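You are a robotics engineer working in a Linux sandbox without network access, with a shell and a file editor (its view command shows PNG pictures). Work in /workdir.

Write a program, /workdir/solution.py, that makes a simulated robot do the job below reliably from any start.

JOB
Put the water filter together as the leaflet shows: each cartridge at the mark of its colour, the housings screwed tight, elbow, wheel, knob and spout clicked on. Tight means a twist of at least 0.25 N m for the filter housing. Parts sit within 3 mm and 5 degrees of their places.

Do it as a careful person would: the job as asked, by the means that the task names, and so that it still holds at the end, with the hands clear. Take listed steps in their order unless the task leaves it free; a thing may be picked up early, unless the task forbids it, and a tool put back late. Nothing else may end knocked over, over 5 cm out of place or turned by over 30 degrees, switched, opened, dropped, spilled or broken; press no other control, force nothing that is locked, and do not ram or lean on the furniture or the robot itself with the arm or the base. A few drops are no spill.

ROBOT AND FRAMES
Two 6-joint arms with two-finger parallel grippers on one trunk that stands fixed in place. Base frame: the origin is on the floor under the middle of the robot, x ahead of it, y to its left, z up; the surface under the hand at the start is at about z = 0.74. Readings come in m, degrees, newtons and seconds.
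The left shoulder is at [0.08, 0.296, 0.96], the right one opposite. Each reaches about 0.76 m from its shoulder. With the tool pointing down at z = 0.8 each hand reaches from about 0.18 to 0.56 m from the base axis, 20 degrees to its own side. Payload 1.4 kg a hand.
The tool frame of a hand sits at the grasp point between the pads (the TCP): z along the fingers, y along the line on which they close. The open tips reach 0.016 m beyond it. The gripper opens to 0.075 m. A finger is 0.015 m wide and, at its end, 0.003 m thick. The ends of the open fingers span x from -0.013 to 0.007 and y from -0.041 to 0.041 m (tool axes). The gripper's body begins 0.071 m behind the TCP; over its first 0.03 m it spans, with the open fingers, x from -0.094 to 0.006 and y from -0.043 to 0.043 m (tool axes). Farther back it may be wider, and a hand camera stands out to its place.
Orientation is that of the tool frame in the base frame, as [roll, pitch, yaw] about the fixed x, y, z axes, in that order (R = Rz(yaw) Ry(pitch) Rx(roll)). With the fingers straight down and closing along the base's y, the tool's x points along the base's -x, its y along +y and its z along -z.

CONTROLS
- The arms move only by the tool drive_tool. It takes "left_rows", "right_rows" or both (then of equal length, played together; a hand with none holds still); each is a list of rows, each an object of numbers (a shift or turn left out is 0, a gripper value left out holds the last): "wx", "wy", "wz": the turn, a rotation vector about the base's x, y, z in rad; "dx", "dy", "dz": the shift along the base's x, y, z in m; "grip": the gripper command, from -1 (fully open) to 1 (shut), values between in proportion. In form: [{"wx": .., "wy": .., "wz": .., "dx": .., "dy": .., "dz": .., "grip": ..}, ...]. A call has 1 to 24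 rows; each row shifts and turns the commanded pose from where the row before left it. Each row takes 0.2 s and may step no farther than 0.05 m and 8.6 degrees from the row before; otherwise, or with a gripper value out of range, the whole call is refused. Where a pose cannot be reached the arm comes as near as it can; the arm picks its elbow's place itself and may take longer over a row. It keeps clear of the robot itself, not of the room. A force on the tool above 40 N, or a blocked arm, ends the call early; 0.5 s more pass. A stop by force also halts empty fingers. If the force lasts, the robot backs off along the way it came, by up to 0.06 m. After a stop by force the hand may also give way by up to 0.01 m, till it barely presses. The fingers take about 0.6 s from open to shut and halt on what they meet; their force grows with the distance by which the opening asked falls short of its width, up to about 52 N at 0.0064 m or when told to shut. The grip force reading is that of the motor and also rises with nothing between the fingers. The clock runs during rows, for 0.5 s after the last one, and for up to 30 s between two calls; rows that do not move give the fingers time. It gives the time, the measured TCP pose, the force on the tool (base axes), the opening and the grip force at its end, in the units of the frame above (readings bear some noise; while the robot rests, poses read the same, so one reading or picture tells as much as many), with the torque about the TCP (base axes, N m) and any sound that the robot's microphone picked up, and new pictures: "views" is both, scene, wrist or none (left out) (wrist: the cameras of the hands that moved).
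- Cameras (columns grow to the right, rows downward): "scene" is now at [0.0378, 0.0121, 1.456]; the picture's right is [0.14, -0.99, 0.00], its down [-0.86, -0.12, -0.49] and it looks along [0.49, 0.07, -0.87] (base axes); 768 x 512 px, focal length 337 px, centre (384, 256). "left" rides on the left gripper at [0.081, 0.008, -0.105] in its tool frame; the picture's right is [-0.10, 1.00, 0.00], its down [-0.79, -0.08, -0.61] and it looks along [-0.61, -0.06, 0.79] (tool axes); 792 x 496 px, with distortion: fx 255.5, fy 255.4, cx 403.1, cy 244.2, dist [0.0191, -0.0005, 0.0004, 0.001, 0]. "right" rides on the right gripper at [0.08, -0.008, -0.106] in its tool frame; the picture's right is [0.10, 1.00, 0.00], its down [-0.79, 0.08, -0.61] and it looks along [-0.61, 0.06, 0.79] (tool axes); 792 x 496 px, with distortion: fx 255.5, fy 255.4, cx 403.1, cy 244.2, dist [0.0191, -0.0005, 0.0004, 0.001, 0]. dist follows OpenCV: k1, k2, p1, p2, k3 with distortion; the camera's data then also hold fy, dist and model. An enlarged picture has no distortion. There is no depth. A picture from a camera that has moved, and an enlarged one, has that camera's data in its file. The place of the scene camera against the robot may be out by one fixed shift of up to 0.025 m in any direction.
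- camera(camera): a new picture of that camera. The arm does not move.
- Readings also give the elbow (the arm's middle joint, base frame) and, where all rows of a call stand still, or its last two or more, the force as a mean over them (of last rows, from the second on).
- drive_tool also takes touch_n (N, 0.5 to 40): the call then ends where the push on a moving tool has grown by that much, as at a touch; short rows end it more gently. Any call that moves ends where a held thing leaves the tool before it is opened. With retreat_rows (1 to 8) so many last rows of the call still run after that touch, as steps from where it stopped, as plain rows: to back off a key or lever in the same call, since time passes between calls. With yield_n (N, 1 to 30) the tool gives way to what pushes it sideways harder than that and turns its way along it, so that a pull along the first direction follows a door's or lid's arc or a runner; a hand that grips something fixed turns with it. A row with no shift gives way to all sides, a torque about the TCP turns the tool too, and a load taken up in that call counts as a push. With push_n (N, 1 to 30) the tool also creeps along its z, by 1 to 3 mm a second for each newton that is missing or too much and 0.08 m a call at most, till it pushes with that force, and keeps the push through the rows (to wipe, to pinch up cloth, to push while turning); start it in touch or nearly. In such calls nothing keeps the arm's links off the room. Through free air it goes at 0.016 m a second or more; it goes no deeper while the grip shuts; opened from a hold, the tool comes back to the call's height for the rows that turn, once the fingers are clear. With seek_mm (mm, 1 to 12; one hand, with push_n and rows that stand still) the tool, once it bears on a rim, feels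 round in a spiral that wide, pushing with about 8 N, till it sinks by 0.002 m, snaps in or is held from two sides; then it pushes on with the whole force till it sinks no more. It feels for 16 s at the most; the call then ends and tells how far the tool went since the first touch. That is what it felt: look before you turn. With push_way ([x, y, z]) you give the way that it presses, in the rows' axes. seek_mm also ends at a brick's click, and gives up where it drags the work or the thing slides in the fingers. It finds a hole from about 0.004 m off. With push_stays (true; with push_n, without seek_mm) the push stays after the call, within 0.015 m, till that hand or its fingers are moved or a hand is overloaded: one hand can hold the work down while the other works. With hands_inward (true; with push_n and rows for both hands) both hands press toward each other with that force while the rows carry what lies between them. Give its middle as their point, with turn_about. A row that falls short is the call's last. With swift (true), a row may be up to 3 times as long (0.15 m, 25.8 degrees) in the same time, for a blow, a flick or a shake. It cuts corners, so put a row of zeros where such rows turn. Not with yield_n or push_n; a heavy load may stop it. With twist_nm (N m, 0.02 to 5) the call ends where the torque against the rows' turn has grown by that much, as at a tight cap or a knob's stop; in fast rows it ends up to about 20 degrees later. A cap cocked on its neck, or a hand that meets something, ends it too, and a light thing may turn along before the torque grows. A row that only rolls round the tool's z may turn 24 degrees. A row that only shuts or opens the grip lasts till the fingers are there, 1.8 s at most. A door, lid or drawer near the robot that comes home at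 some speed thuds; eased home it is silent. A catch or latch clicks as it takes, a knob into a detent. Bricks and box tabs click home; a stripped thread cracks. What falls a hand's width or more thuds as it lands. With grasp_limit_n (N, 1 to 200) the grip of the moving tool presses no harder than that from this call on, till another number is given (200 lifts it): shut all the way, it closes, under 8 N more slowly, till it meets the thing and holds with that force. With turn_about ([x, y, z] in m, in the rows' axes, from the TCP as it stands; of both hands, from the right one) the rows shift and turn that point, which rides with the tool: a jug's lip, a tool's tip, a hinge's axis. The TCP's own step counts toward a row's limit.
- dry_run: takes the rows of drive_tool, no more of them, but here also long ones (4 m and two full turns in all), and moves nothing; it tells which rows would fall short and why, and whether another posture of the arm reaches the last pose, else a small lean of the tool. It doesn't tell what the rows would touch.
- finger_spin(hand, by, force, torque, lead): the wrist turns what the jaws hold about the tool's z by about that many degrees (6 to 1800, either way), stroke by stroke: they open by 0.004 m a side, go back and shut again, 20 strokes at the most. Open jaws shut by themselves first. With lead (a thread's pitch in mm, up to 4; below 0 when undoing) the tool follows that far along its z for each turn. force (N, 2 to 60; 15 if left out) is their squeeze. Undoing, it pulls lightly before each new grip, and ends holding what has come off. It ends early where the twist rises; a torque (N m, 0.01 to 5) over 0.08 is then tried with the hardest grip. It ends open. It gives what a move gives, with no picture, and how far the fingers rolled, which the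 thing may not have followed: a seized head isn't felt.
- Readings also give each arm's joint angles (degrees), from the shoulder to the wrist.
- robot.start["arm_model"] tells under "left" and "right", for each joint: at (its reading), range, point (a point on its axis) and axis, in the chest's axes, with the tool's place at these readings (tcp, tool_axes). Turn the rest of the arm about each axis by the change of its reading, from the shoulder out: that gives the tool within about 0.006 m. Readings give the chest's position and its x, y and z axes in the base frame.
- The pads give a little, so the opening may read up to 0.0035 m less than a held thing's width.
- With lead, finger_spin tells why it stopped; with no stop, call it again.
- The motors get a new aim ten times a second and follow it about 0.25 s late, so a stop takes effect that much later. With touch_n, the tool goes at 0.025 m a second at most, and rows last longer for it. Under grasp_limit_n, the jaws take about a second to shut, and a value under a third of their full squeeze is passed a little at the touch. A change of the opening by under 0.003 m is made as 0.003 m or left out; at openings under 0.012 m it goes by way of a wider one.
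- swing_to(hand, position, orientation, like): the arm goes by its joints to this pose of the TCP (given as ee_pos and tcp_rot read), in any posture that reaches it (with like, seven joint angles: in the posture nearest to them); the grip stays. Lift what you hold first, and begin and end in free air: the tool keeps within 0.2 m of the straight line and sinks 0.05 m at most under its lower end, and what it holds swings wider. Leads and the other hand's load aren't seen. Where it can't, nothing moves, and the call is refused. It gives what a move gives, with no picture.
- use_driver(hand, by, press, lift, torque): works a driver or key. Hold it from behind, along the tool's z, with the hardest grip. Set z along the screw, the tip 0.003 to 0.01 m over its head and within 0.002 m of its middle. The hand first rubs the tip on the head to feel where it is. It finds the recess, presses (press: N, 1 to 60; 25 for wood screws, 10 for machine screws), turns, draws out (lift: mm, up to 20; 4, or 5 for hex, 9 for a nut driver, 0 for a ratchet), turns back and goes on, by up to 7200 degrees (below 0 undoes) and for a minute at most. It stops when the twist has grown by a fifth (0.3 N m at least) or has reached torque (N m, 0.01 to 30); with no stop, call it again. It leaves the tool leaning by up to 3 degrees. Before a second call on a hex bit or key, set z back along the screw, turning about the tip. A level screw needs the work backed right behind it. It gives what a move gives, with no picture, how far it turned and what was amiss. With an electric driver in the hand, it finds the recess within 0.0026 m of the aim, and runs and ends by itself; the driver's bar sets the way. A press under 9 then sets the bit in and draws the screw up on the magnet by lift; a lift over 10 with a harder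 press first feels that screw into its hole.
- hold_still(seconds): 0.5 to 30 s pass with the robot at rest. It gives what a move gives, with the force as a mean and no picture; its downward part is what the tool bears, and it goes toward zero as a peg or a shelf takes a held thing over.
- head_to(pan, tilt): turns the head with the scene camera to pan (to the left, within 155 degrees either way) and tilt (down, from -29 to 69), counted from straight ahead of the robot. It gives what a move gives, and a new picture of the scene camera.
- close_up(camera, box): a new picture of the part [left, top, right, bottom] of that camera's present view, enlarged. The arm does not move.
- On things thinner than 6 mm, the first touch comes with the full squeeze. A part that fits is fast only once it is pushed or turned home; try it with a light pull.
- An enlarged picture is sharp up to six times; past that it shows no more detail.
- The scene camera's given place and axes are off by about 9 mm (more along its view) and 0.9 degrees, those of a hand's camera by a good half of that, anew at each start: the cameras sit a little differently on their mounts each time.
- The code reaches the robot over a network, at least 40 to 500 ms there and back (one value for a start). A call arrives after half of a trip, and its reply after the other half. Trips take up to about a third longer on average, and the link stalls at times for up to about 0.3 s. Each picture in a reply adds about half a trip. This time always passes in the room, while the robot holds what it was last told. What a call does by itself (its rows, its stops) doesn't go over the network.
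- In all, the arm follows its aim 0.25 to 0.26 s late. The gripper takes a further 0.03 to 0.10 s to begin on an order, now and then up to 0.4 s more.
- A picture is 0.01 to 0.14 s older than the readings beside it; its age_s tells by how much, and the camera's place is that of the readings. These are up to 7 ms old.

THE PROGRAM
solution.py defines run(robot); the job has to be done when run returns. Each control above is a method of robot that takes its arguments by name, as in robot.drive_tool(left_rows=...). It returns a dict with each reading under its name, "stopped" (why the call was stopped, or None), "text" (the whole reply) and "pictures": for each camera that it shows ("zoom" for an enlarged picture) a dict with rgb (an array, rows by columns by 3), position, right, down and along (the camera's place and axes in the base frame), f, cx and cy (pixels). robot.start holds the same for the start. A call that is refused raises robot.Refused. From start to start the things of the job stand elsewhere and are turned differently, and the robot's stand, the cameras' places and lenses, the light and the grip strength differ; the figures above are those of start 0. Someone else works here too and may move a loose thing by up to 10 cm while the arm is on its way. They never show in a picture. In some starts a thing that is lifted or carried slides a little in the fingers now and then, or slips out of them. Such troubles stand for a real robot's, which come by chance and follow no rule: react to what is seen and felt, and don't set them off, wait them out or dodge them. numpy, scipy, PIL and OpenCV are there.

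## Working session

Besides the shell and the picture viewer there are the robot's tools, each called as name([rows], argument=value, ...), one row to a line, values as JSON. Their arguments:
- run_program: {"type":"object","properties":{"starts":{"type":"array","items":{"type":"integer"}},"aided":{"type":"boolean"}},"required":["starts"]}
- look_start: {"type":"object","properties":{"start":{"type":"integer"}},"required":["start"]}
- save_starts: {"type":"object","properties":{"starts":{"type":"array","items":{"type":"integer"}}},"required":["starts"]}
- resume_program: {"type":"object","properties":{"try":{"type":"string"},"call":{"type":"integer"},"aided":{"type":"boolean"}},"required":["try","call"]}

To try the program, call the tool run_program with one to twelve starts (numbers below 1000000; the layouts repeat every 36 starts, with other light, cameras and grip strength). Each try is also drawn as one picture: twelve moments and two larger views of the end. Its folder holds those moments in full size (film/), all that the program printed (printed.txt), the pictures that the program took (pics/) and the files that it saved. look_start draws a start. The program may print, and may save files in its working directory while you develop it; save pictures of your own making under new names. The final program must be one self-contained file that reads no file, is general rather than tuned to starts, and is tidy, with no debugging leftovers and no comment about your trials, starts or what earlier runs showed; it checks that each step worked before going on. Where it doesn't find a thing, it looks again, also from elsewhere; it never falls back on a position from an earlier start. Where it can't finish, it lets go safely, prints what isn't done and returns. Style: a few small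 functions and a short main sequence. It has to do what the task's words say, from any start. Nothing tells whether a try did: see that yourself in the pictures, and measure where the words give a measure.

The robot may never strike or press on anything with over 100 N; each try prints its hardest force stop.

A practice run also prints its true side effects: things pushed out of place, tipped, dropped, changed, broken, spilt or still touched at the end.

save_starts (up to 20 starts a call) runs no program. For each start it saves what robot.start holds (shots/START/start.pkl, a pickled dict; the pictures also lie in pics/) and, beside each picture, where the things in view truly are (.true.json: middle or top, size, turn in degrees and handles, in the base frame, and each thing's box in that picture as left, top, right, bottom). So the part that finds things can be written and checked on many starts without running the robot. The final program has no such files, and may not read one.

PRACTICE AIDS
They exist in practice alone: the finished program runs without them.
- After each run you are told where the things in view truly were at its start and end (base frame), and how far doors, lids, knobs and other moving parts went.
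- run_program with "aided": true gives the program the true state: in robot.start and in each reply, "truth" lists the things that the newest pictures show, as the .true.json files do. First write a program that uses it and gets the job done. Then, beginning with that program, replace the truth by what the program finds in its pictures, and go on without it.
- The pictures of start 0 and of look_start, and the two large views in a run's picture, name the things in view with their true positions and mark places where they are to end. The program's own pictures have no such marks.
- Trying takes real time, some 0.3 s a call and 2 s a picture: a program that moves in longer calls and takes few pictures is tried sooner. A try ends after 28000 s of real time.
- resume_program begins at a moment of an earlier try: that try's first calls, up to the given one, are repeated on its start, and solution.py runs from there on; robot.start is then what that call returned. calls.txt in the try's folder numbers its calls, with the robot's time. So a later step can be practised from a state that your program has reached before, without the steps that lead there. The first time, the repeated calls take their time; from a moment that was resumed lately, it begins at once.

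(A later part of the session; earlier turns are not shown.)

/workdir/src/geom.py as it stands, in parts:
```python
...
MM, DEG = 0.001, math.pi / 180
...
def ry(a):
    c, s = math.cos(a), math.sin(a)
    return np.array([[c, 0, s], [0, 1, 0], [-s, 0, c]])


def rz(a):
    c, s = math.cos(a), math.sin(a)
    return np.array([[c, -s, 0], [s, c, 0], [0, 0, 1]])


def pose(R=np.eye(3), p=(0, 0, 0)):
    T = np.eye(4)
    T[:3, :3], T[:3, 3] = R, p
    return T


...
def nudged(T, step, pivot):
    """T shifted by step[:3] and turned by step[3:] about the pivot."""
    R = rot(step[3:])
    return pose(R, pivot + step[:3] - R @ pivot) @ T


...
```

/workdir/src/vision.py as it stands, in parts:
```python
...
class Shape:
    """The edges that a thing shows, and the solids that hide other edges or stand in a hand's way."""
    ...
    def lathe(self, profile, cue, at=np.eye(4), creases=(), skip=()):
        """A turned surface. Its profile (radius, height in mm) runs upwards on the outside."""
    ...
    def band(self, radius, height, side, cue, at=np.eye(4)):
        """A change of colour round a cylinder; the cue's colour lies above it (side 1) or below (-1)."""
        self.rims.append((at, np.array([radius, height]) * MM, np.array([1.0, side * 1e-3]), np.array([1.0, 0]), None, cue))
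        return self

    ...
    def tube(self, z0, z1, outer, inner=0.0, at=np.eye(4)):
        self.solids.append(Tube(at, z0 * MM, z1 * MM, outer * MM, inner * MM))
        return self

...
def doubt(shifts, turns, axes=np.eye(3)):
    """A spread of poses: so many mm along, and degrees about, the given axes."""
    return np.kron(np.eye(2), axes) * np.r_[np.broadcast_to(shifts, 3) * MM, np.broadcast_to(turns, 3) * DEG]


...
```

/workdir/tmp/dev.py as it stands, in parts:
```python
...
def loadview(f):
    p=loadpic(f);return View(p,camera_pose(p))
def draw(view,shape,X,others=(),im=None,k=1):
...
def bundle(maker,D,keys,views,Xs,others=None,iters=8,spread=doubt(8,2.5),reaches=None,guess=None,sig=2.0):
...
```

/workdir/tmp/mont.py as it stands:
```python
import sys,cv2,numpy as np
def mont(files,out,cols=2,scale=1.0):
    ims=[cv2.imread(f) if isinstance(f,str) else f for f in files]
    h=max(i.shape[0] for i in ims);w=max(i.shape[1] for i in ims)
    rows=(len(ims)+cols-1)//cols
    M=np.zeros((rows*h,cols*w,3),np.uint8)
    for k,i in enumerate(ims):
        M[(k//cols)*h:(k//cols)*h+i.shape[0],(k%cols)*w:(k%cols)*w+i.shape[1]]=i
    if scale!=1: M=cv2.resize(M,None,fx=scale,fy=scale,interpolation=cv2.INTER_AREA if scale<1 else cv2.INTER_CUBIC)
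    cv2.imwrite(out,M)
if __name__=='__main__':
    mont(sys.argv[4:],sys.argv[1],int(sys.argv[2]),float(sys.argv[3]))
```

```bash
cd /workdir && cat src/vision.py && cat src/parts.py && cat tmp/dev.py && cat exp/rob0.py
```

```text
# ---------------------------------------------------------------- shapes

# An edge's cue is the mix of log colours that is higher on the thing's side of it; ANY takes every contrast.
ANY, LIGHT, DARK, RED, GREEN, BLUE, YELLOW = range(7)
CUES = np.array([[0, 0, 0], [0.6, 0.3, 0.1], [-0.33, -0.34, -0.33], [1, -1, 0], [-0.6, 1.2, -0.6],
                 [-1, 0, 1], [1, 0, -1]], np.float32)


class Tube:
    """A solid or hollow cylinder along the z of its frame."""

    def __init__(self, T, z0, z1, outer, inner=0.0):
        self.back, self.z0, self.z1, self.outer, self.inner = inv(T), z0, z1, outer, inner

    def hides(self, points, eye):
        p = apply(self.back, points)
        d = apply(self.back, eye) - p
        dz = np.where(np.abs(d[:, 2]) < 1e-9, 1e-9, d[:, 2])
        t = np.sort([(self.z0 + 0.3 * MM - p[:, 2]) / dz, (self.z1 - 0.3 * MM - p[:, 2]) / dz], axis=0).clip(0, 1)
        a, b, c = (d[:, :2] ** 2).sum(1) + 1e-12, (p[:, :2] * d[:, :2]).sum(1), (p[:, :2] ** 2).sum(1)

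        def within(r):
            root = np.sqrt(np.maximum(b * b - a * (c - r * r), 0))
            return np.maximum(np.minimum((root - b) / a, t[1]) - np.maximum((-root - b) / a, t[0]), 0)

        hollow = within(self.inner + 0.3 * MM) if self.inner else 0
        return within(self.outer - 0.3 * MM) - hollow > 1e-5

    def distance(self, points):
        p = apply(self.back, points)
        a = np.hypot(p[:, 0], p[:, 1]) - self.outer
        b = np.maximum(self.z0 - p[:, 2], p[:, 2] - self.z1)
        return np.hypot(np.maximum(a, 0), np.maximum(b, 0)) + np.minimum(np.maximum(a, b), 0)


class Block:
    """The convex hull of some points."""

    def __init__(self, corners):
        self.corners = np.asarray(corners, float)
        self.planes = np.unique(ConvexHull(self.corners).equations.round(6), axis=0)

    def hides(self, points, eye):
        start = points @ self.planes[:, :3].T + self.planes[:, 3]
        rate = self.planes[:, :3] @ eye + self.planes[:, 3] - start
        t = -start / np.where(np.abs(rate) < 1e-12, 1e-12, rate)
        return np.where(rate < 0, t, 0).max(1) + 1e-4 < np.where(rate >= 0, t, 1).min(1).clip(max=1)

    def distance(self, points):
        return (points @ self.planes[:, :3].T + self.planes[:, 3]).max(1)


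def box(low, high):
    return Block([(x, y, z) for x in (low[0], high[0]) for y in (low[1], high[1]) for z in (low[2], high[2])])


class Shape:
    """The edges that a thing shows, and the solids that hide other edges or stand in a hand's way."""

    def __init__(self):
        self.rims, self.walls, self.lines, self.solids = [], [], [], []

    def lathe(self, profile, cue, at=np.eye(4), creases=(), skip=()):
        """A turned surface. Its profile (radius, height in mm) runs upwards on the outside."""
        p = np.array(profile, float) * MM
        normals = unit(np.diff(p, axis=0)[:, ::-1] * [1, -1])
        for i, n in enumerate(normals):
            if n[0] > 0.5 and norm(p[i + 1] - p[i]) > 2.5 * MM:
                self.walls.append((at, p[i], p[i + 1], n, cue))
            if i and i not in skip:
                self.rims.append((at, p[i], normals[i - 1], n, cue, dict(creases).get(i)))
        return self

    def band(self, radius, height, side, cue, at=np.eye(4)):
        """A change of colour round a cylinder; the cue's colour lies above it (side 1) or below (-1)."""
        self.rims.append((at, np.array([radius, height]) * MM, np.array([1.0, side * 1e-3]), np.array([1.0, 0]), None, cue))
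        return self

    def line(self, a, b, out, cue, faces=None, rounding=0.0):
        """A straight edge; with two face normals it shows only as an outline."""
        self.lines.append((np.array(a) * MM, np.array(b) * MM, unit(out), cue, faces, rounding * MM))
        return self

    def tube(self, z0, z1, outer, inner=0.0, at=np.eye(4)):
        self.solids.append(Tube(at, z0 * MM, z1 * MM, outer * MM, inner * MM))
        return self

    def edges(self, eye, pitch):
        """Points about `pitch` (rad) apart on the edges seen from the eye: place, tangent, outward, cue."""
        found = [np.zeros((0, 10))]

        def add(at, p, tangent, out, cue):
            rows = np.empty((len(p), 10))
            rows[:, :3], rows[:, 9] = apply(at, p), cue
            rows[:, 3:6], rows[:, 6:9] = tangent @ at[:3, :3].T, out @ at[:3, :3].T
            found.append(rows)

        def spread(a, b, e):
            n = int(min(60, max(2, norm(unit(a - e) - unit(b - e)) / pitch)))
            return a + (b - a) * ((np.arange(n) + 0.7) / (n + 0.4))[:, None]

        for at, (r, z), n0, n1, cue, crease in self.rims:
            e = apply(inv(at), eye)
            t = np.linspace(0, 2 * math.pi, int(min(90, max(10, 5.5 * r / norm(e - [0, 0, z]) / pitch))), endpoint=False)
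            radial = np.c_[np.cos(t), np.sin(t), 0 * t]
            p = radial * r + z * UP
            sight = unit(e - p)
            f0, f1 = [(sight * radial).sum(1) * n[0] + sight[:, 2] * n[1] for n in (n0, n1)]
            mid = n0 + n1
            if cue is not None and n0[0] * n1[1] - n0[1] * n1[0] > 0:
                k = f0 * f1 < 0
                add(at, p[k], np.cross(UP, radial[k]), radial[k] * mid[0] + UP * mid[1], cue)
            if crease is not None:
                k = np.minimum(f0, f1) > 0.1
                add(at, p[k], np.cross(UP, radial[k]), radial[k] * (n1 - n0)[0] + UP * (n1 - n0)[1], crease)
        for at, (r0, z0), (r1, z1), n, cue in self.walls:
            e = apply(inv(at), eye)
            c = (n[0] * r0 - n[1] * (e[2] - z0)) / (n[0] * math.hypot(e[0], e[1]) + 1e-9)
            for t in (bearing(e) + math.acos(c), bearing(e) - math.acos(c)) if abs(c) < 1 else ():
                radial = np.array([math.cos(t), math.sin(t), 0])
                a, b = radial * r0 + z0 * UP, radial * r1 + z1 * UP
                add(at, spread(a, b, e), unit(b - a), radial, cue)
        for a, b, out, cue, faces, rounding in self.lines:
            if faces is None or (faces[0] @ (eye - a)) * (faces[1] @ (eye - a)) < 0:
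                n = unit(np.cross(b - a, eye - a))
                n = n * np.sign(n @ out)
                add(np.eye(4), spread(a, b, eye) + n * rounding, unit(b - a), out, cue)
        return np.vstack(found)


def hidden(things, points, eye):
    """Which points the solids of the things, (shape, pose) each, hide from the eye."""
    mask = np.zeros(len(points), bool)
    for shape, T in things:
        back = inv(T)
        p, e = apply(back, points), apply(back, eye)
        for solid in shape.solids:
            mask |= solid.hides(p, e)
    return mask


# ---------------------------------------------------------------- fitting shapes to pictures


def camera_pose(picture):
    R = np.array([picture["right"], picture["down"], picture["along"]]).T
    return pose(Rotation.from_matrix(R).as_matrix(), picture["position"])


class View:
    """A picture with the pose of its camera."""

    def __init__(self, picture, T):
        self.rgb, self.T = picture["rgb"], T
        self.f = np.array([picture["f"], picture.get("fy", picture["f"])])
        self.centre = np.array([picture["cx"], picture["cy"]]) - 0.5
        self.dist = picture.get("dist", [0] * 5)
        self.size = np.array(self.rgb.shape[1::-1])
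        self.log = np.log(cv2.GaussianBlur(self.rgb.astype(np.float32), (0, 0), 0.9) + 12)

    def pixels(self, points):
        p = (np.asarray(points) - self.T[:3, 3]) @ self.T[:3, :3]
        x, y = np.moveaxis(p[..., :2] / np.maximum(p[..., 2:], 1e-3), -1, 0).clip(-3, 3)
        k1, k2, p1, p2 = self.dist[:4]
        r = x * x + y * y
        k = 1 + k1 * r + k2 * r * r
        return np.stack([x * k + 2 * p1 * x * y + p2 * (r + 2 * x * x),
                         y * k + p1 * (r + 2 * y * y) + 2 * p2 * x * y], -1) * self.f + self.centre

    def rays(self, pixels):
        K = np.array([[self.f[0], 0, self.centre[0]], [0, self.f[1], self.centre[1]], [0, 0, 1]])
        p = cv2.undistortPoints(np.array(pixels, float).reshape(-1, 1, 2), K, np.array(self.dist, float))[:, 0]
        return unit(np.c_[p, np.ones(len(p))] @ self.T[:3, :3].T)

    def at_height(self, pixels, z):
        d = self.rays(pixels)
        return self.T[:3, 3] + d * ((z - self.T[2, 3]) / d[:, 2])[:, None]

    def shows(self, uv, border=4):
        return ((uv > border) & (uv < self.size - 1 - border)).all(-1)

    def sample(self, image, uv):
        uv = np.asarray(uv, np.float32)
        return cv2.remap(image, uv[..., 0], uv[..., 1], cv2.INTER_LINEAR, borderMode=cv2.BORDER_REPLICATE)


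class Trace:
    """The visible edge points of a shape in a view, and how they move when the shape does."""

    def __init__(self, view, shape, X, others, pivot, gap=7):
        eye = view.T[:3, 3]
        e = shape.edges(apply(inv(X), eye), gap / view.f[0])
        p = apply(X, e[:, :3])
        keep = view.shows(view.pixels(p))
        keep[keep] = ~hidden([(shape, X)] + others, p[keep], eye)
        e, p = e[keep], p[keep]
        self.view, self.points, self.cue, self.uv = view, p, e[:, 9].astype(int), view.pixels(p)
        slope = np.stack([view.pixels(p + d) - self.uv for d in np.eye(3) * 1e-5], -1) / 1e-5
        along, out = [np.einsum("nij,nj->ni", slope, e[:, k:k + 3] @ X[:3, :3].T) for k in (3, 6)]
        normal = unit(along[:, ::-1] * [1, -1])
        self.normal = normal * np.where((normal * out).sum(1) < 0, -1, 1)[:, None]
        self.motion = np.concatenate([slope, np.cross((p - pivot)[:, None], slope)], -1)
        self.J = np.einsum("ni,nij->nj", self.normal, self.motion)

    def match(self, reach):
        """For each point the offset (px) of the best edge along its normal, and how clear that edge is."""
        n = len(self.uv)
        if n == 0:
            return np.zeros(0), np.zeros(0)
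        s = np.arange(-math.ceil(reach) - 2, math.ceil(reach) + 2.1, 0.5)
        line = self.uv[:, None] + self.normal[:, None] * s[:, None]
        aside = self.normal[:, None, ::-1] * [1, -1]
        colours = sum(self.view.sample(self.view.log, line + aside * k) for k in (-1.5, 0, 1.5)) / 3
        step, s = colours[:, :-4] - colours[:, 4:], s[2:-2]
        strength = np.where(self.cue[:, None] == ANY, norm(step) * 0.6, np.einsum("nsc,nc->ns", step, CUES[self.cue]))
        a, b, c = strength[:, :-2], strength[:, 1:-1], strength[:, 2:]
        clear = np.where((b >= a) & (b > c), np.maximum(b, 0) ** 2 / (b * b + 0.06 ** 2), 0)
        rank = clear * np.maximum(b, 0) ** 0.3 * np.exp(-0.5 * (s[1:-1] / reach) ** 2 * 2)
        best = np.arange(n), rank.argmax(1)
        a, b, c = a[best], b[best], c[best]
        return s[1:-1][best[1]] + (0.25 * (a - c) / np.minimum(a - 2 * b + c, -1e-9)).clip(-0.5, 0.5), clear[best]


def edge_maps(view, kinds, low, high, scale):
    """For each (cue, direction in eighths of a turn) how clear such an edge is at each place of a shrunk crop."""
    crop = cv2.resize(view.log[low[1]:high[1], low[0]:high[0]], None, fx=scale, fy=scale, interpolation=cv2.INTER_AREA)
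    gx, gy = [cv2.Sobel(crop, cv2.CV_32F, *d, scale=0.25) for d in ((1, 0), (0, 1))]
    maps = []
    for cue, k in kinds:
        c, s = math.cos(k * math.pi / 4), math.sin(k * math.pi / 4)
        if cue == ANY:
            across, along = [norm(g) * np.float32(0.6) for g in (gx * c + gy * s, gy * c - gx * s)]
        else:
            x, y = gx @ CUES[cue], gy @ CUES[cue]
            across, along = x * c + y * s, np.abs(y * c - x * s)
        g = np.maximum(across - along * 0.8, 0) ** 2
        maps.append(g / (g + 0.06 ** 2))
    return maps


def search(trace, spread, rng):
    """The step, within about three times the spread (a 6 x n matrix), that lays the trace best on edges."""
    pick = rng.permutation(len(trace.uv))[:220]
    uv, motion = trace.uv[pick], trace.motion[pick] @ spread
    sway = np.median(np.sqrt((motion ** 2).sum((1, 2))))
    scale = min(1.0, max(7 / sway, 70 / np.ptp(uv, axis=0).max().clip(1)))
    low = np.maximum(uv.min(0) - 3 * sway - 8, 0).astype(int)
    high = np.minimum(uv.max(0) + 3 * sway + 8, trace.view.size).astype(int)
    way = np.round(np.arctan2(-trace.normal[pick, 1], -trace.normal[pick, 0]) * 4 / math.pi).astype(int) % 8
    kinds, which = np.unique(np.c_[trace.cue[pick], way], axis=0, return_inverse=True)
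    maps = edge_maps(trace.view, kinds, low, high, scale)
    uv, motion = (uv - low + 0.5) * scale, (motion * scale).reshape(-1, spread.shape[1])
    tries, noise = rng.normal(size=(2500, spread.shape[1])) * 1.2, 0.45
    for width in (7, 5, 3, 3, 1):
        disc = cv2.getStructuringElement(cv2.MORPH_ELLIPSE, (width, width))
        soft = np.array([cv2.GaussianBlur(cv2.dilate(m, disc), (0, 0), 0.3 * width + 0.5) for m in maps])
        at = (uv + (tries @ motion.T).reshape(len(tries), -1, 2)).astype(np.int32)
        score = soft[which.ravel(), at[..., 1].clip(0, soft.shape[1] - 1), at[..., 0].clip(0, soft.shape[2] - 1)].mean(1)
        best = tries[np.argsort(0.004 * (tries ** 2).sum(1) - score)[:40]]
        tries = np.vstack([best, best.repeat(30, 0) + rng.normal(size=(1200, spread.shape[1])) * noise])
        noise *= 0.55
    return spread @ best[0]


def doubt(shifts, turns, axes=np.eye(3)):
    """A spread of poses: so many mm along, and degrees about, the given axes."""
    return np.kron(np.eye(2), axes) * np.r_[np.broadcast_to(shifts, 3) * MM, np.broadcast_to(turns, 3) * DEG]


class Fit:
    """The pose X of a shape that lays its edges on those in the views, near the guess within the spread."""

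    def __init__(self, shape, guess, views, pivot, spread, others=(), rough=True, start=None):
        X, others = guess if start is None else start, list(others)
        prior = np.linalg.inv(spread @ spread.T)
        self.pivot, self.X, self.share, self.count, self.information = pivot, X, 0.0, 0, prior * 0
        if rough:
            trace = Trace(views[0], shape, X, others, pivot)
            if len(trace.uv) < 12:
                return
            X = nudged(X, search(trace, spread, np.random.default_rng(0)), pivot)
        for reach in (8, 6, 4, 3, 2, 2):
            traces = [Trace(view, shape, X, others, pivot) for view in views]
            offset, clear = np.concatenate([t.match(reach) for t in traces], axis=1)
            J, away, step = np.vstack([t.J for t in traces]), step_between(guess, X, pivot), np.zeros(6)
            if len(J) < 12:
                return
            for tolerance in (0.6 * reach, 0.4 * reach, 0.3 * reach):
                weight = clear / (1 + ((offset - J @ step) / tolerance) ** 2) ** 2 / (1 + 0.1 * reach ** 2)
                self.information = J.T @ (J * weight[:, None])
                step = np.linalg.solve(self.information + prior, J.T @ (weight * offset) - prior @ away)
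            X = nudged(X, step, pivot)
        self.traces, self.offset, self.clear = traces, offset - J @ step, clear
        self.X, self.count = X, len(J)
        self.share = float(np.mean((np.abs(self.offset) < 1.3) & (clear > 0.3)))


D = dict(top=35, rr=5, n0=-100, dn=85, ny=0, neck_h=16, neck_in=20.3, neck_out=23, spig_r=5.7, spig_h=24,
         my=-46, mw=17, mh=7, mb=1.5, ex=-170, ey=28, er=4.8, eh=14, wx=-170, wy=-28, wr=2.8, wh=8,
         kx=160, ky=-28, kr=3.8, kh=12, sx=160, sy=30, sr=12, sh=22, si=8, L=200, W=60, ch=1.2,mz=0.2)
def base_shape(D=D):
    s = Shape(); top = D['top']; L, W, r = D['L'], D['W'], D['rr']
    for out, half, far in ((np.array([0, 1.0, 0]), L, W), (np.array([0, -1.0, 0]), L, W), (np.array([1.0, 0, 0]), W, L), (np.array([-1.0, 0, 0]), W, L)):
        way = np.cross(UP, out) * (half - 7); mid = out * (far - r) + UP * (top - r)
        s.line(mid - way, mid + way, out + UP, LIGHT, (out, UP), r)
    s.solids.append(box(np.array([-L + 2, -W + 2, 0]) * MM, np.array([L - 2, W - 2, top - 2]) * MM))
    def pin(x, y, r, h):
        at = shift(x * MM, y * MM, top * MM); c = D['ch']
        s.lathe([(0, 0), (r, 0), (r, h - c), (r - c, h), (0, h)], DARK, at).tube(0, h - c, r, at=at)
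    for i in range(3):
        x = D['n0'] + i * D['dn']; at = shift(x * MM, D['ny'] * MM, top * MM)
        h = D['neck_h']
        s.lathe([(D['neck_out'], h), (D['neck_in'], h), (D['neck_in'], 0)], LIGHT, at, creases={1: LIGHT}).tube(0, h, D['neck_out'], D['neck_in'], at)
        pin(x, D['ny'], D['spig_r'], D['spig_h'])
        for out, half, far in ((np.array([0, 1.0, 0]), D['mw'], D['mh']), (np.array([0, -1.0, 0]), D['mw'], D['mh']), (np.array([1.0, 0, 0]), D['mh'], D['mw']), (np.array([-1.0, 0, 0]), D['mh'], D['mw'])):
            way = np.cross(UP, out) * (half - 1); mid = out * far + [x, D['my'], top + D.get('mz',0.2)]
            s.line(mid - way, mid + way, out, DARK)
    for k in 'ewk': pin(D[k + 'x'], D[k + 'y'], D[k + 'r'], D[k + 'h'])
    at = shift(D['sx'] * MM, D['sy'] * MM, top * MM)
    s.lathe([(D['sr'], 0), (D['sr'], D['sh']), (D['si'], D['sh']), (D['si'] - 1, D['sh'] - 1)], ANY, at, creases={1: ANY, 2: ANY}).tube(0, D['sh'], D['sr'], at=at)
    return s
import json,pickle,glob,sys,time,os
for f in ('geom','vision','parts'): exec(compile(open(f'/workdir/src/{f}.py').read(),f,'exec'))
sys.path.insert(0,'/workdir/tmp')
from mont import mont
np.set_printoptions(precision=2,suppress=True,linewidth=200)
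def loadpic(f):
    p=json.load(open(f.replace('.png','.json')));p['rgb']=cv2.imread(f)[:,:,::-1].copy();return p
def loadview(f):
    p=loadpic(f);return View(p,camera_pose(p))
def draw(view,shape,X,others=(),im=None,k=1):
    t=Trace(view,shape,X,list(others),X[:3,3],gap=5)
    if im is None:
        im=view.rgb[:,:,::-1].copy()
        if k!=1: im=cv2.resize(im,None,fx=k,fy=k,interpolation=cv2.INTER_CUBIC)
    o,c=t.match(2)
    for uv,oo,cc in zip(t.uv,o,c):
        cv2.circle(im,tuple((((uv+0.5)*k-0.5)*8).round().astype(int)),8,(0,255,0) if abs(oo)<1.3 and cc>.3 else (0,0,255),-1,cv2.LINE_AA,3)
    return im
from scipy.spatial import cKDTree
def bundle(maker,D,keys,views,Xs,others=None,iters=8,spread=doubt(8,2.5),reaches=None,guess=None,sig=2.0):
    D=dict(D);Xs=list(Xs);guess=guess or list(Xs)
    for it in range(iters):
        reach=(reaches or [12,10,8,6,4,3,2,2,2,2,2,2])[it]
        S=maker(D);Ss=[maker({**D,k:D[k]+0.01}) for k in keys]
        H=np.eye(len(keys))/sig**2;g=np.zeros(len(keys));keep=[];res=[]
        for i,v in enumerate(views):
            ot=others[i] if others else []
            piv=Xs[i][:3,3]
            t=Trace(v,S,Xs[i],ot,piv);o,c=t.match(reach)
            Jd=np.zeros((len(o),len(keys)));ok=np.ones(len(o),bool)
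            for j,s in enumerate(Ss):
                t2=Trace(v,s,Xs[i],ot,piv)
                d,ix=cKDTree(np.c_[t2.points,t2.normal*1e-3]).query(np.c_[t.points,t.normal*1e-3])
                Jd[:,j]=np.where(d<1e-4,((t2.uv[ix]-t.uv)*t.normal).sum(1)/0.01,0)
            w=c/(1+(o/(0.5*reach))**2)**2
            P=np.linalg.inv(spread@spread.T)
            A=t.J.T@(t.J*w[:,None])+P;Bm=t.J.T@(Jd*w[:,None]);b=t.J.T@(w*o)-P@step_between(guess[i],Xs[i],piv)
            Ai=np.linalg.inv(A)
            H+=Jd.T@(Jd*w[:,None])-Bm.T@Ai@Bm;g+=Jd.T@(w*o)-Bm.T@Ai@b
            keep.append((Ai,Bm,b,piv));res.append(np.mean((abs(o)<1)&(c>.3)))
        dd=np.linalg.solve(H,g)
        for j,k in enumerate(keys):D[k]+=dd[j]
        for i,(Ai,Bm,b,piv) in enumerate(keep): Xs[i]=nudged(Xs[i],Ai@(b-Bm@dd),piv)
    sd=np.sqrt(np.diag(np.linalg.inv(H)))
    print('share',np.array(res));print(', '.join('%s=%.2f(%.2f)'%(k,D[k],s) for k,s in zip(keys,sd)))
    return D,Xs
import pickle,time
LOG=[]
class Rob:
    def __init__(s,robot): s.r=robot; s.last=robot.start; LOG.append(('start',{},robot.start))
    def call(s,name,**k):
        t=time.time()
        r=getattr(s.r,name)(**k)
        LOG.append((name,k,r))
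        if 'left_ee_pos' in r: s.last=r
        if r.get('stopped'): print(name,r['stopped'])
        return r
    def rows(s,hand,Ts,**k):
        rows=[]
        for A,B in zip(Ts,Ts[1:]):
            w=rotvec(B[:3,:3]@A[:3,:3].T);d=B[:3,3]-A[:3,3]
            rows.append(dict(zip(('wx','wy','wz','dx','dy','dz'),map(float,[*w,*d]))))
        for i in range(0,len(rows),24):
            r=s.call('drive_tool',**{hand+'_rows':rows[i:i+24]},**k)
        return r
    def goto(s,hand,T,**k):
        A=pose_of(s.last,hand)
        qa,qb=inverse(hand,A),inverse(hand,T)
        n=1
        while True:
            Ts=[forward(hand,qa+(qb-qa)*i/n)[0] for i in range(n+1)]
            if all(np.linalg.norm(a[:3,3]-b[:3,3])<0.04 and np.linalg.norm(rotvec(a[:3,:3].T@b[:3,:3]))<0.14 for a,b in zip(Ts,Ts[1:])):break
            n+=1
        r=s.rows(hand,Ts,**k)
        B=pose_of(r,hand)
        return r
```

```bash
cd /workdir && cat tmp/t4.py && cat tmp/t8.py && ls runs exp && ls runs/006_start3/pics | head -80
```

```text
exec(open('/workdir/tmp/dev.py').read())
from scipy.optimize import least_squares
data=pickle.load(open('/workdir/tmp/kin3.pkl','rb'))
def grav(h,q):
    T,P,A=forward(h,q)
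    ms=[((P[1]+P[2])/2,1.2,1),((P[2]+P[3])/2,1.0,2),((P[3]+P[4])/2,0.45,3),(apply(T,[-0.044,0,-0.12]),0.9,5),(apply(T,[0.08,0,-0.1]),0.1,5)]
    return np.array([sum(m*9.81*np.cross(c-P[j],-UP)@A[j] for c,m,k in ms if k>=j) for j in range(6)])
for h in data:
    dd=data[h][1:] if h=='right' else data[h]
    for T,C,Ct in dd:
        E=inv(T)@Ct@inv(C)@T
        print(inverse(h,T)/DEG,grav(h,inverse(h,T)),E[:3,3]/MM,rotvec(E[:3,:3])/DEG)
    for use in ('off','off+mount','off+mount+sag','off+mount+sag+base'):
        def res(x):
            r=[]
            for T,C,Ct in dd:
                q=inverse(h,T);M=inv(T)@C
                q2=q+x[:6]*DEG
                if 'sag' in use:q2=q2+x[12:18]*DEG*grav(h,q)
                Tt=forward(h,q2)[0]
                if 'base' in use: Tt=nudged(Tt,np.r_[x[18:21]*MM,x[21:24]*DEG],np.array([0.06,0.3*SIDE[h],0.96]))
                if 'mount' in use: M=nudged(M,np.r_[x[6:9]*MM,x[9:12]*DEG],M[:3,3])
                s=step_between(Tt@M,Ct,Ct[:3,3]);r+=list(s[:3]/MM/0.5)+list(s[3:]/DEG/0.12)
            return np.r_[r,x/np.r_[[3]*6,[4]*3,[1]*3,[1]*6,[3]*3,[.5]*3]]
        o=least_squares(res,np.zeros(24));r=o.fun[:-24].reshape(-1,6)*np.r_[[.5]*3,[.12]*3]
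        print(use,'rms',np.sqrt((r**2).mean(0)),'\n   ',o.x)
exec(open('/workdir/tmp/dev.py').read())
from scipy.optimize import least_squares
groups=[]
for s in (3,5,8):
    LOG=pickle.load(open(f'/workdir/runs/008_start{s}/log.pkl','rb'));G={'left':[],'right':[]}
    for name,k,r in LOG:
        if 'left_ee_pos' in r: last=r
        if name=='close_up' and k['box'][1]==150:
            h=k['camera'];p=r['pictures']['zoom'];G[h].append((View(p,inv(pose_of(last,h))@camera_pose(p)),last[h+'_gripper_width']/MM))
    groups+=list(G.values())
for s in range(36):
    st=pickle.load(open(f'/workdir/shots/{s}/start.pkl','rb'))
    if s in(3,5,8): continue
    for h in SIDE:
        p=st['pictures'][h];groups.append([(View(p,inv(pose_of(st,h))@camera_pose(p)),75)])
ZO=[15,8,-2,-10,-20,-30,-40];XI=[-2,-6,-11,-17,-25,-35,-47]
P0=dict(xo=5.,tz=16.,yi=0.,ys=0.);P0.update({f't{i}':t for i,t in enumerate([2.5,4.5,6.5,9.5,14,18,22])});P0.update({f'z{i}':t for i,t in enumerate([16,16,14,7,-2,-9,-18])})
def fshape(D,w):
    s=Shape()
    for g in (1,-1):
        O=[(D['xo'],g*(w/2+D[f't{i}']),z) for i,z in enumerate(ZO)]
        I=[(x,g*(w/2+D['yi']+D['ys']*x/-50),D[f'z{i}']) for i,x in enumerate(XI)]
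        for a,b in zip(O,O[1:]): s.line(a,b,(0,g,0),DARK)
        for a,b in zip(I,I[1:]): s.line(a,b,(0,-g,0),DARK)
        s.line((D['xo'],g*(w/2+0.4),D['tz']),(D['xo'],g*(w/2+2),D['tz']),(1,0,1),DARK)
    return s
D=dict(P0);keys=list(D);piv=np.zeros(3);sp=doubt(3,0.4);P=np.linalg.inv(sp@sp.T)
Xs=[Fit(fshape(D,75),np.eye(4),[g[0][0]],piv,sp).X for g in groups]
for reach in (14,12,10,8,6,4,3,3,2,2,2):
    H=np.eye(len(keys))/3**2;gg=-(np.array([D[k]-P0[k] for k in keys]))/9;keep=[];sh=[]
    for G,X in zip(groups,Xs):
        J=[];Jd=[];o=[];c=[]
        for v,w in G:
            t=Trace(v,fshape(D,w),X,[],piv);a,b=t.match(reach if len(G)>1 else max(2,reach/2));jd=np.zeros((len(a),len(keys)))
            if len(G)>1:
              for j,k in enumerate(keys):
                t2=Trace(v,fshape({**D,k:D[k]+.01},w),X,[],piv)
                if len(t2.uv)==len(t.uv): jd[:,j]=((t2.uv-t.uv)*t.normal).sum(1)/.01
            J.append(t.J);Jd.append(jd);o.append(a);c.append(b)
        J,Jd,o,c=np.vstack(J),np.vstack(Jd),np.concatenate(o),np.concatenate(c)
        w=c/(1+(o/(0.5*reach))**2)**2
        Ai=np.linalg.inv(J.T@(J*w[:,None])+P);Bm=J.T@(Jd*w[:,None]);b=J.T@(w*o)-P@step_between(np.eye(4),X,piv)
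        H+=Jd.T@(Jd*w[:,None])-Bm.T@Ai@Bm;gg+=Jd.T@(w*o)-Bm.T@Ai@b;keep.append((Ai,Bm,b));sh.append(np.mean((abs(o)<1.3)&(c>.3)))
    dd=np.linalg.solve(H,gg)
    for j,k in enumerate(keys):D[k]+=dd[j]
    Xs=[nudged(X,Ai@(b-Bm@dd),piv) for X,(Ai,Bm,b) in zip(Xs,keep)]
print({k:round(float(v),1) for k,v in D.items()});print(np.array(sh))
S=np.array([step_between(np.eye(4),X,piv) for X in Xs])/np.r_[[MM]*3,[DEG]*3];ok=np.array(sh)>0.75
print(S[:6]);print(ok.sum(),'mean',S[ok].mean(0),'sd',S[ok].std(0),'L',S[ok&(np.arange(72)%2==0)].mean(0))
mont([draw(v,fshape(D,w),X) for G,X in list(zip(groups,Xs))[1:3] for v,w in G],'/workdir/tmp/m.png',3,0.8)
exp:
e1.py
e2.py
e3.py
e4.py
rob0.py

runs:
003_start3
004_start3
005_start3
006_start3
007_start3
008_start3
008_start5
008_start8
000_left.json
000_left.png
000_right.json
000_right.png
000_scene.json
000_scene.png
004_zoom.json
004_zoom.png
006_zoom.json
006_zoom.png
008_zoom.json
008_zoom.png
011_zoom.json
011_zoom.png
013_zoom.json
013_zoom.png
015_zoom.json
015_zoom.png
018_zoom.json
018_zoom.png
020_zoom.json
020_zoom.png
022_zoom.json
022_zoom.png
025_zoom.json
025_zoom.png
030_zoom.json
030_zoom.png
033_zoom.json
033_zoom.png
035_zoom.json
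035_zoom.png
038_zoom.json
038_zoom.png
040_zoom.json
040_zoom.png
043_zoom.json
043_zoom.png
045_zoom.json
045_zoom.png
047_zoom.json
047_zoom.png
```

View /workdir/start0/pics/000_scene.png

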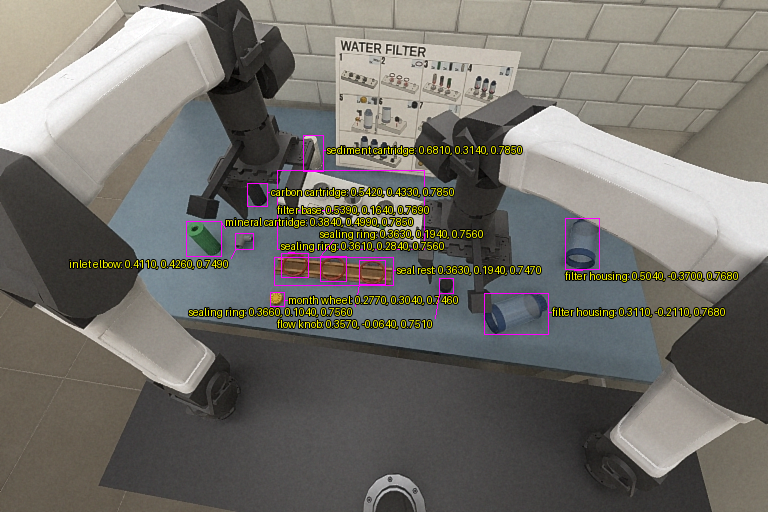

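```bash
cd /workdir && P=runs/006_start3/pics && python tmp/mont.py tmp/m.png 3 0.75 $P/013_zoom.png $P/015_zoom.png $P/018_zoom.png $P/020_zoom.png $P/022_zoom.png $P/025_zoom.png && python tmp/mont.py tmp/m2.png 3 0.75 $P/030_zoom.png $P/033_zoom.png $P/035_zoom.png $P/038_zoom.png $P/040_zoom.png $P/043_zoom.png && cat shots/3/pics/*scene.true.json | head -c 5000
```

```text
{"time_s": 0.0, "things": [{"name": "filter base", "centre": [0.534, -0.054, 0.769], "size": [0.4, 0.12, 0.059], "yaw": -90.0, "tilt": 0, "foot_top_z": [0.74, 0.799], "box": [298, 188, 448, 245]}, {"name": "sealing ring", "centre": [0.321, 0.057, 0.756], "size": [0.058, 0.058, 0.004], "yaw": -102.0, "tilt": 0, "foot_top_z": [0.754, 0.758], "box": [326, 281, 351, 304]}, {"name": "sediment cartridge", "centre": [0.398, 0.162, 0.785], "size": [0.037, 0.037, 0.09], "yaw": -159.0, "tilt": 0, "foot_top_z": [0.74, 0.83], "box": [278, 249, 304, 280]}, {"name": "sealing ring", "centre": [0.303, -0.031, 0.756], "size": [0.058, 0.058, 0.004], "yaw": -102.0, "tilt": 0, "foot_top_z": [0.754, 0.758], "box": [363, 282, 388, 306]}, {"name": "carbon cartridge", "centre": [0.658, 0.319, 0.785], "size": [0.037, 0.037, 0.09], "yaw": 18.0, "tilt": 0, "foot_top_z": [0.74, 0.83], "box": [220, 175, 248, 207]}, {"name": "sealing ring", "centre": [0.285, -0.119, 0.756], "size": [0.058, 0.058, 0.004], "yaw": -102.0, "tilt": 0, "foot_top_z": [0.754, 0.758], "box": [400, 284, 425, 307]}, {"name": "mineral cartridge", "centre": [0.434, 0.369, 0.785], "size": [0.037, 0.037, 0.09], "yaw": 78.0, "tilt": 0, "foot_top_z": [0.74, 0.83], "box": [187, 248, 223, 279]}, {"name": "filter housing", "centre": [0.475, -0.373, 0.768], "size": [0.057, 0.057, 0.12], "yaw": 94.0, "tilt": 90, "foot_top_z": [0.739, 0.797], "box": [469, 202, 517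, 229]}, {"name": "filter housing", "centre": [0.256, -0.481, 0.768], "size": [0.057, 0.057, 0.12], "yaw": 69.0, "tilt": 90, "foot_top_z": [0.739, 0.797], "box": [534, 269, 595, 298]}, {"name": "filter housing", "centre": [0.5, -0.515, 0.768], "size": [0.057, 0.057, 0.12], "yaw": -9.0, "tilt": 90, "foot_top_z": [0.739, 0.797], "box": [526, 186, 553, 226]}, {"name": "inlet elbow", "centre": [0.435, 0.301, 0.749], "size": [0.034, 0.019, 0.034], "yaw": 80.0, "tilt": 90, "foot_top_z": [0.738, 0.76], "box": [232, 259, 249, 274]}, {"name": "month wheel", "centre": [0.381, 0.269, 0.746], "size": [0.028, 0.028, 0.013], "yaw": -148.0, "tilt": 0, "foot_top_z": [0.74, 0.753], "box": [246, 278, 259, 290]}, {"name": "flow knob", "centre": [0.314, -0.235, 0.751], "size": [0.03, 0.03, 0.022], "yaw": -50.0, "tilt": 0, "foot_top_z": [0.74, 0.762], "box": [449, 272, 462, 286]}, {"name": "swan neck spout", "centre": [0.617, -0.413, 0.829], "size": [0.018, 0.093, 0.17], "yaw": 25.0, "tilt": 4, "foot_top_z": [0.741, 0.917]}, {"name": "seal rest", "centre": [0.303, -0.031, 0.747], "size": [0.27, 0.044, 0.014], "yaw": -102.0, "tilt": 0, "foot_top_z": [0.74, 0.754], "box": [320, 285, 431, 307]}, {"name": "spout block", "centre": [0.599, -0.374, 0.757], "size": [0.08, 0.08, 0.034], "yaw": -65.0, "tilt": 0, "foot_top_z": [0.74, 0.774], "box": [467, 175, 488, 199]}]}
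```

View /workdir/tmp/m.png

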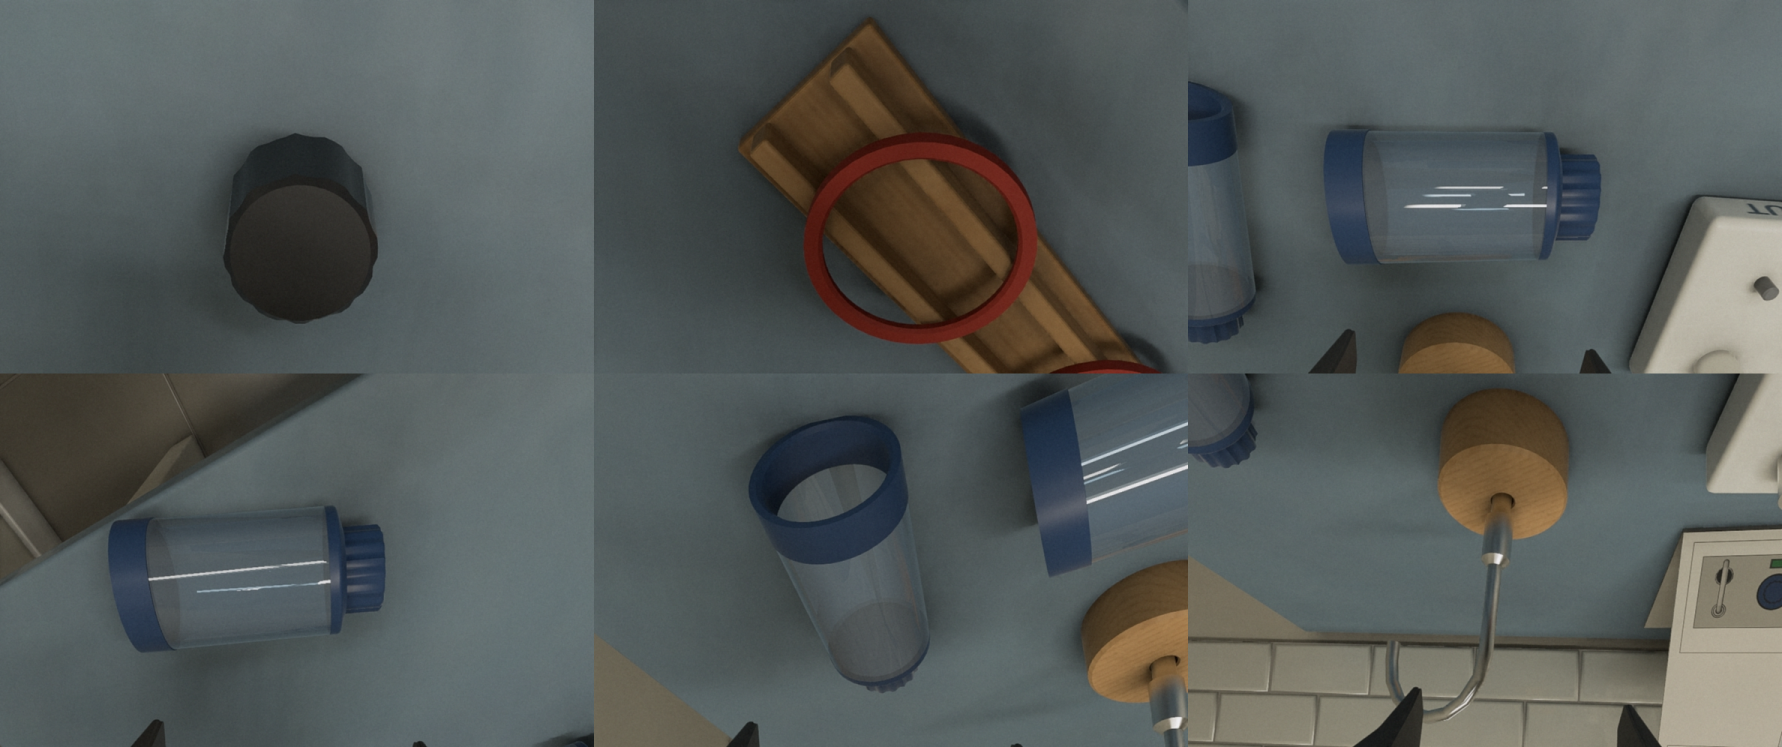

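View /workdir/tmp/m2.png

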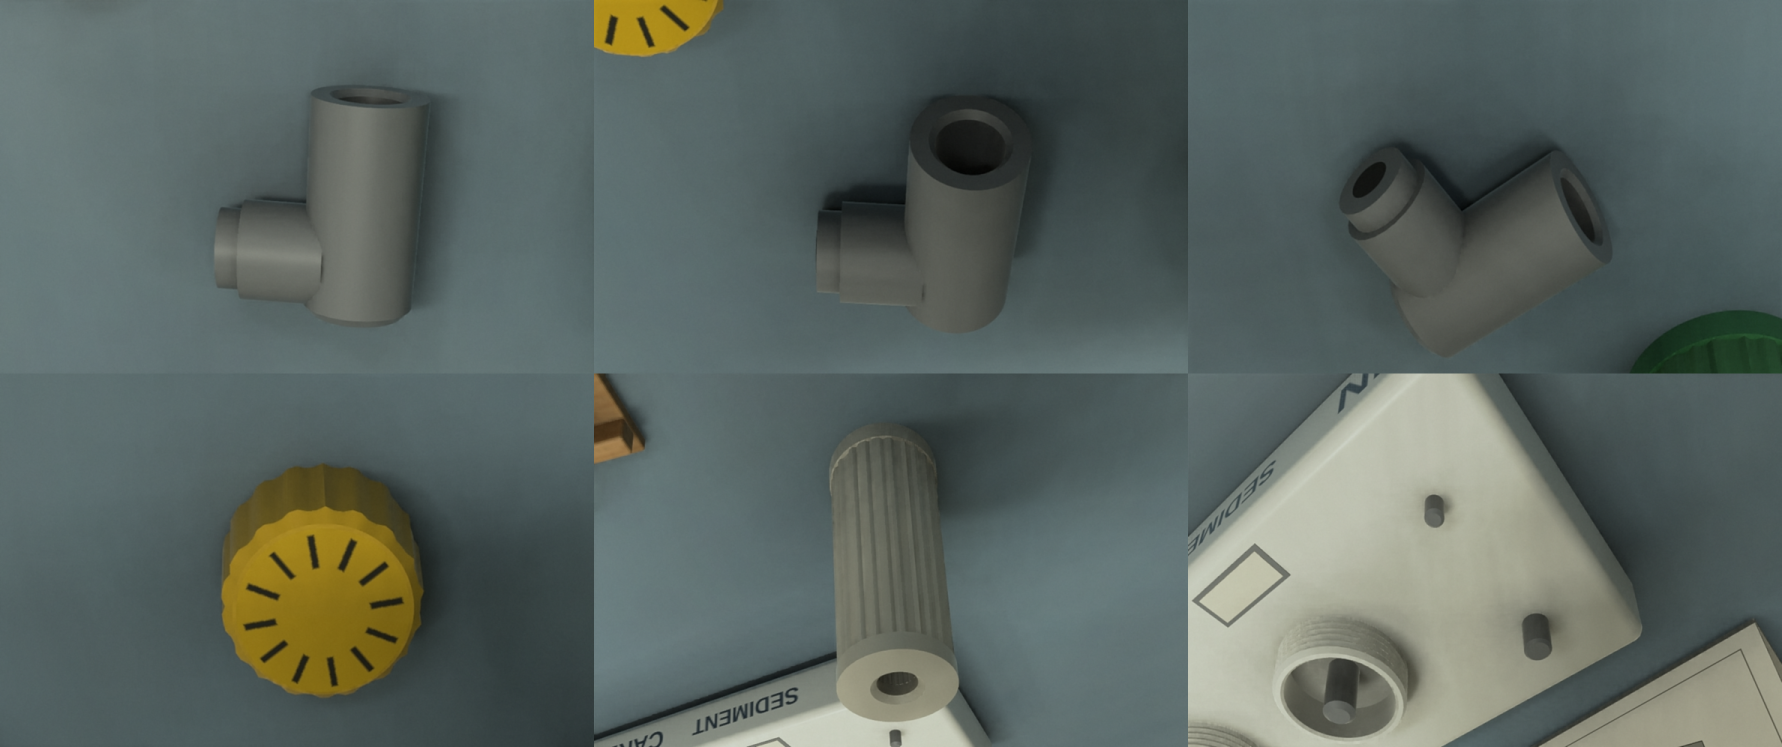

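```bash
cd /workdir && cat > tmp/t9.py <<'EOF'
exec(open('/workdir/tmp/dev.py').read())
P='/workdir/runs/006_start3/pics/%03d_zoom.png'
def cv_(n):
    v=loadview(P%n)
    d=np.r_[np.array([3,-4,4])*MM,np.array([-1,4.5,-1.4])*DEG] if n<28 else np.r_[np.array([2,7,0])*MM,np.array([1.3,1.8,-1.9])*DEG]
    v.T=nudged(v.T,d,v.T[:3,3]);return v
def housing(D):
    s=Shape();r=D['r'];h=D['ch'];sh=D['sh'];st=D['st'];cr=D['cr'];L=D['L'];c=D['c']
    s.lathe([(D['ri'],h),(D['ri'],0),(r,0),(r,h),(D['rw'],h)],BLUE,skip=(3,)).band(r,h,-1,BLUE)
    s.lathe([(D['rw'],h),(D['rw'],sh)],ANY)
    s.lathe([(D['rs'],sh),(D['rs'],st-c),(D['rs']-c,st),(cr,st),(cr,L-c),(cr-c,L),(0,L)],BLUE).band(D['rs'],sh,1,BLUE)
    s.tube(0,st-c,r).tube(st,L-c,cr)
    return s
H=dict(r=28.5,ri=24,ch=16,rw=27.5,sh=100,st=105,rs=28,cr=18,L=120,c=1)
def lying(c,yaw,L): 
    R=rz(yaw*DEG)@ry(math.pi/2);return pose(R,np.array(c)-R[:,2]*L/2)
if __name__=='__main__':
    vs=[cv_(n) for n in (18,20,22)];Xs=[]
    for v,(c,yaw) in zip(vs,[((.475,-.373,.768),94),((.256,-.481,.768),69),((.5,-.515,.768),-9)]):
        fs=[Fit(housing(H),X,[v],np.array(c),doubt(8,4)) for X in (lying(c,yaw,.12),lying(c,yaw+180,.12))]
        print([f.share for f in fs]);Xs.append(max(fs,key=lambda f:f.share).X)
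    H,Xs=bundle(housing,H,['r','ch','rw','sh','st','rs','cr','c'],vs,Xs,reaches=[8,6,5,4,3,2,2,2])
    mont([draw(v,housing(H),X) for v,X in zip(vs,Xs)],'/workdir/tmp/m.png',2,1.1)
EOF
python tmp/t9.py
```

```text
[0.6826923076923077, 0.2871287128712871]
[0.6635514018691588, 0.27450980392156865]
[0.5428571428571428, 0.2916666666666667]
share [0.77 0.74 0.42]
r=29.17(0.12), ch=16.23(0.10), rw=27.50(2.00), sh=100.00(2.00), st=106.18(0.62), rs=27.19(1.85), cr=18.79(0.09), c=1.88(0.35)
```

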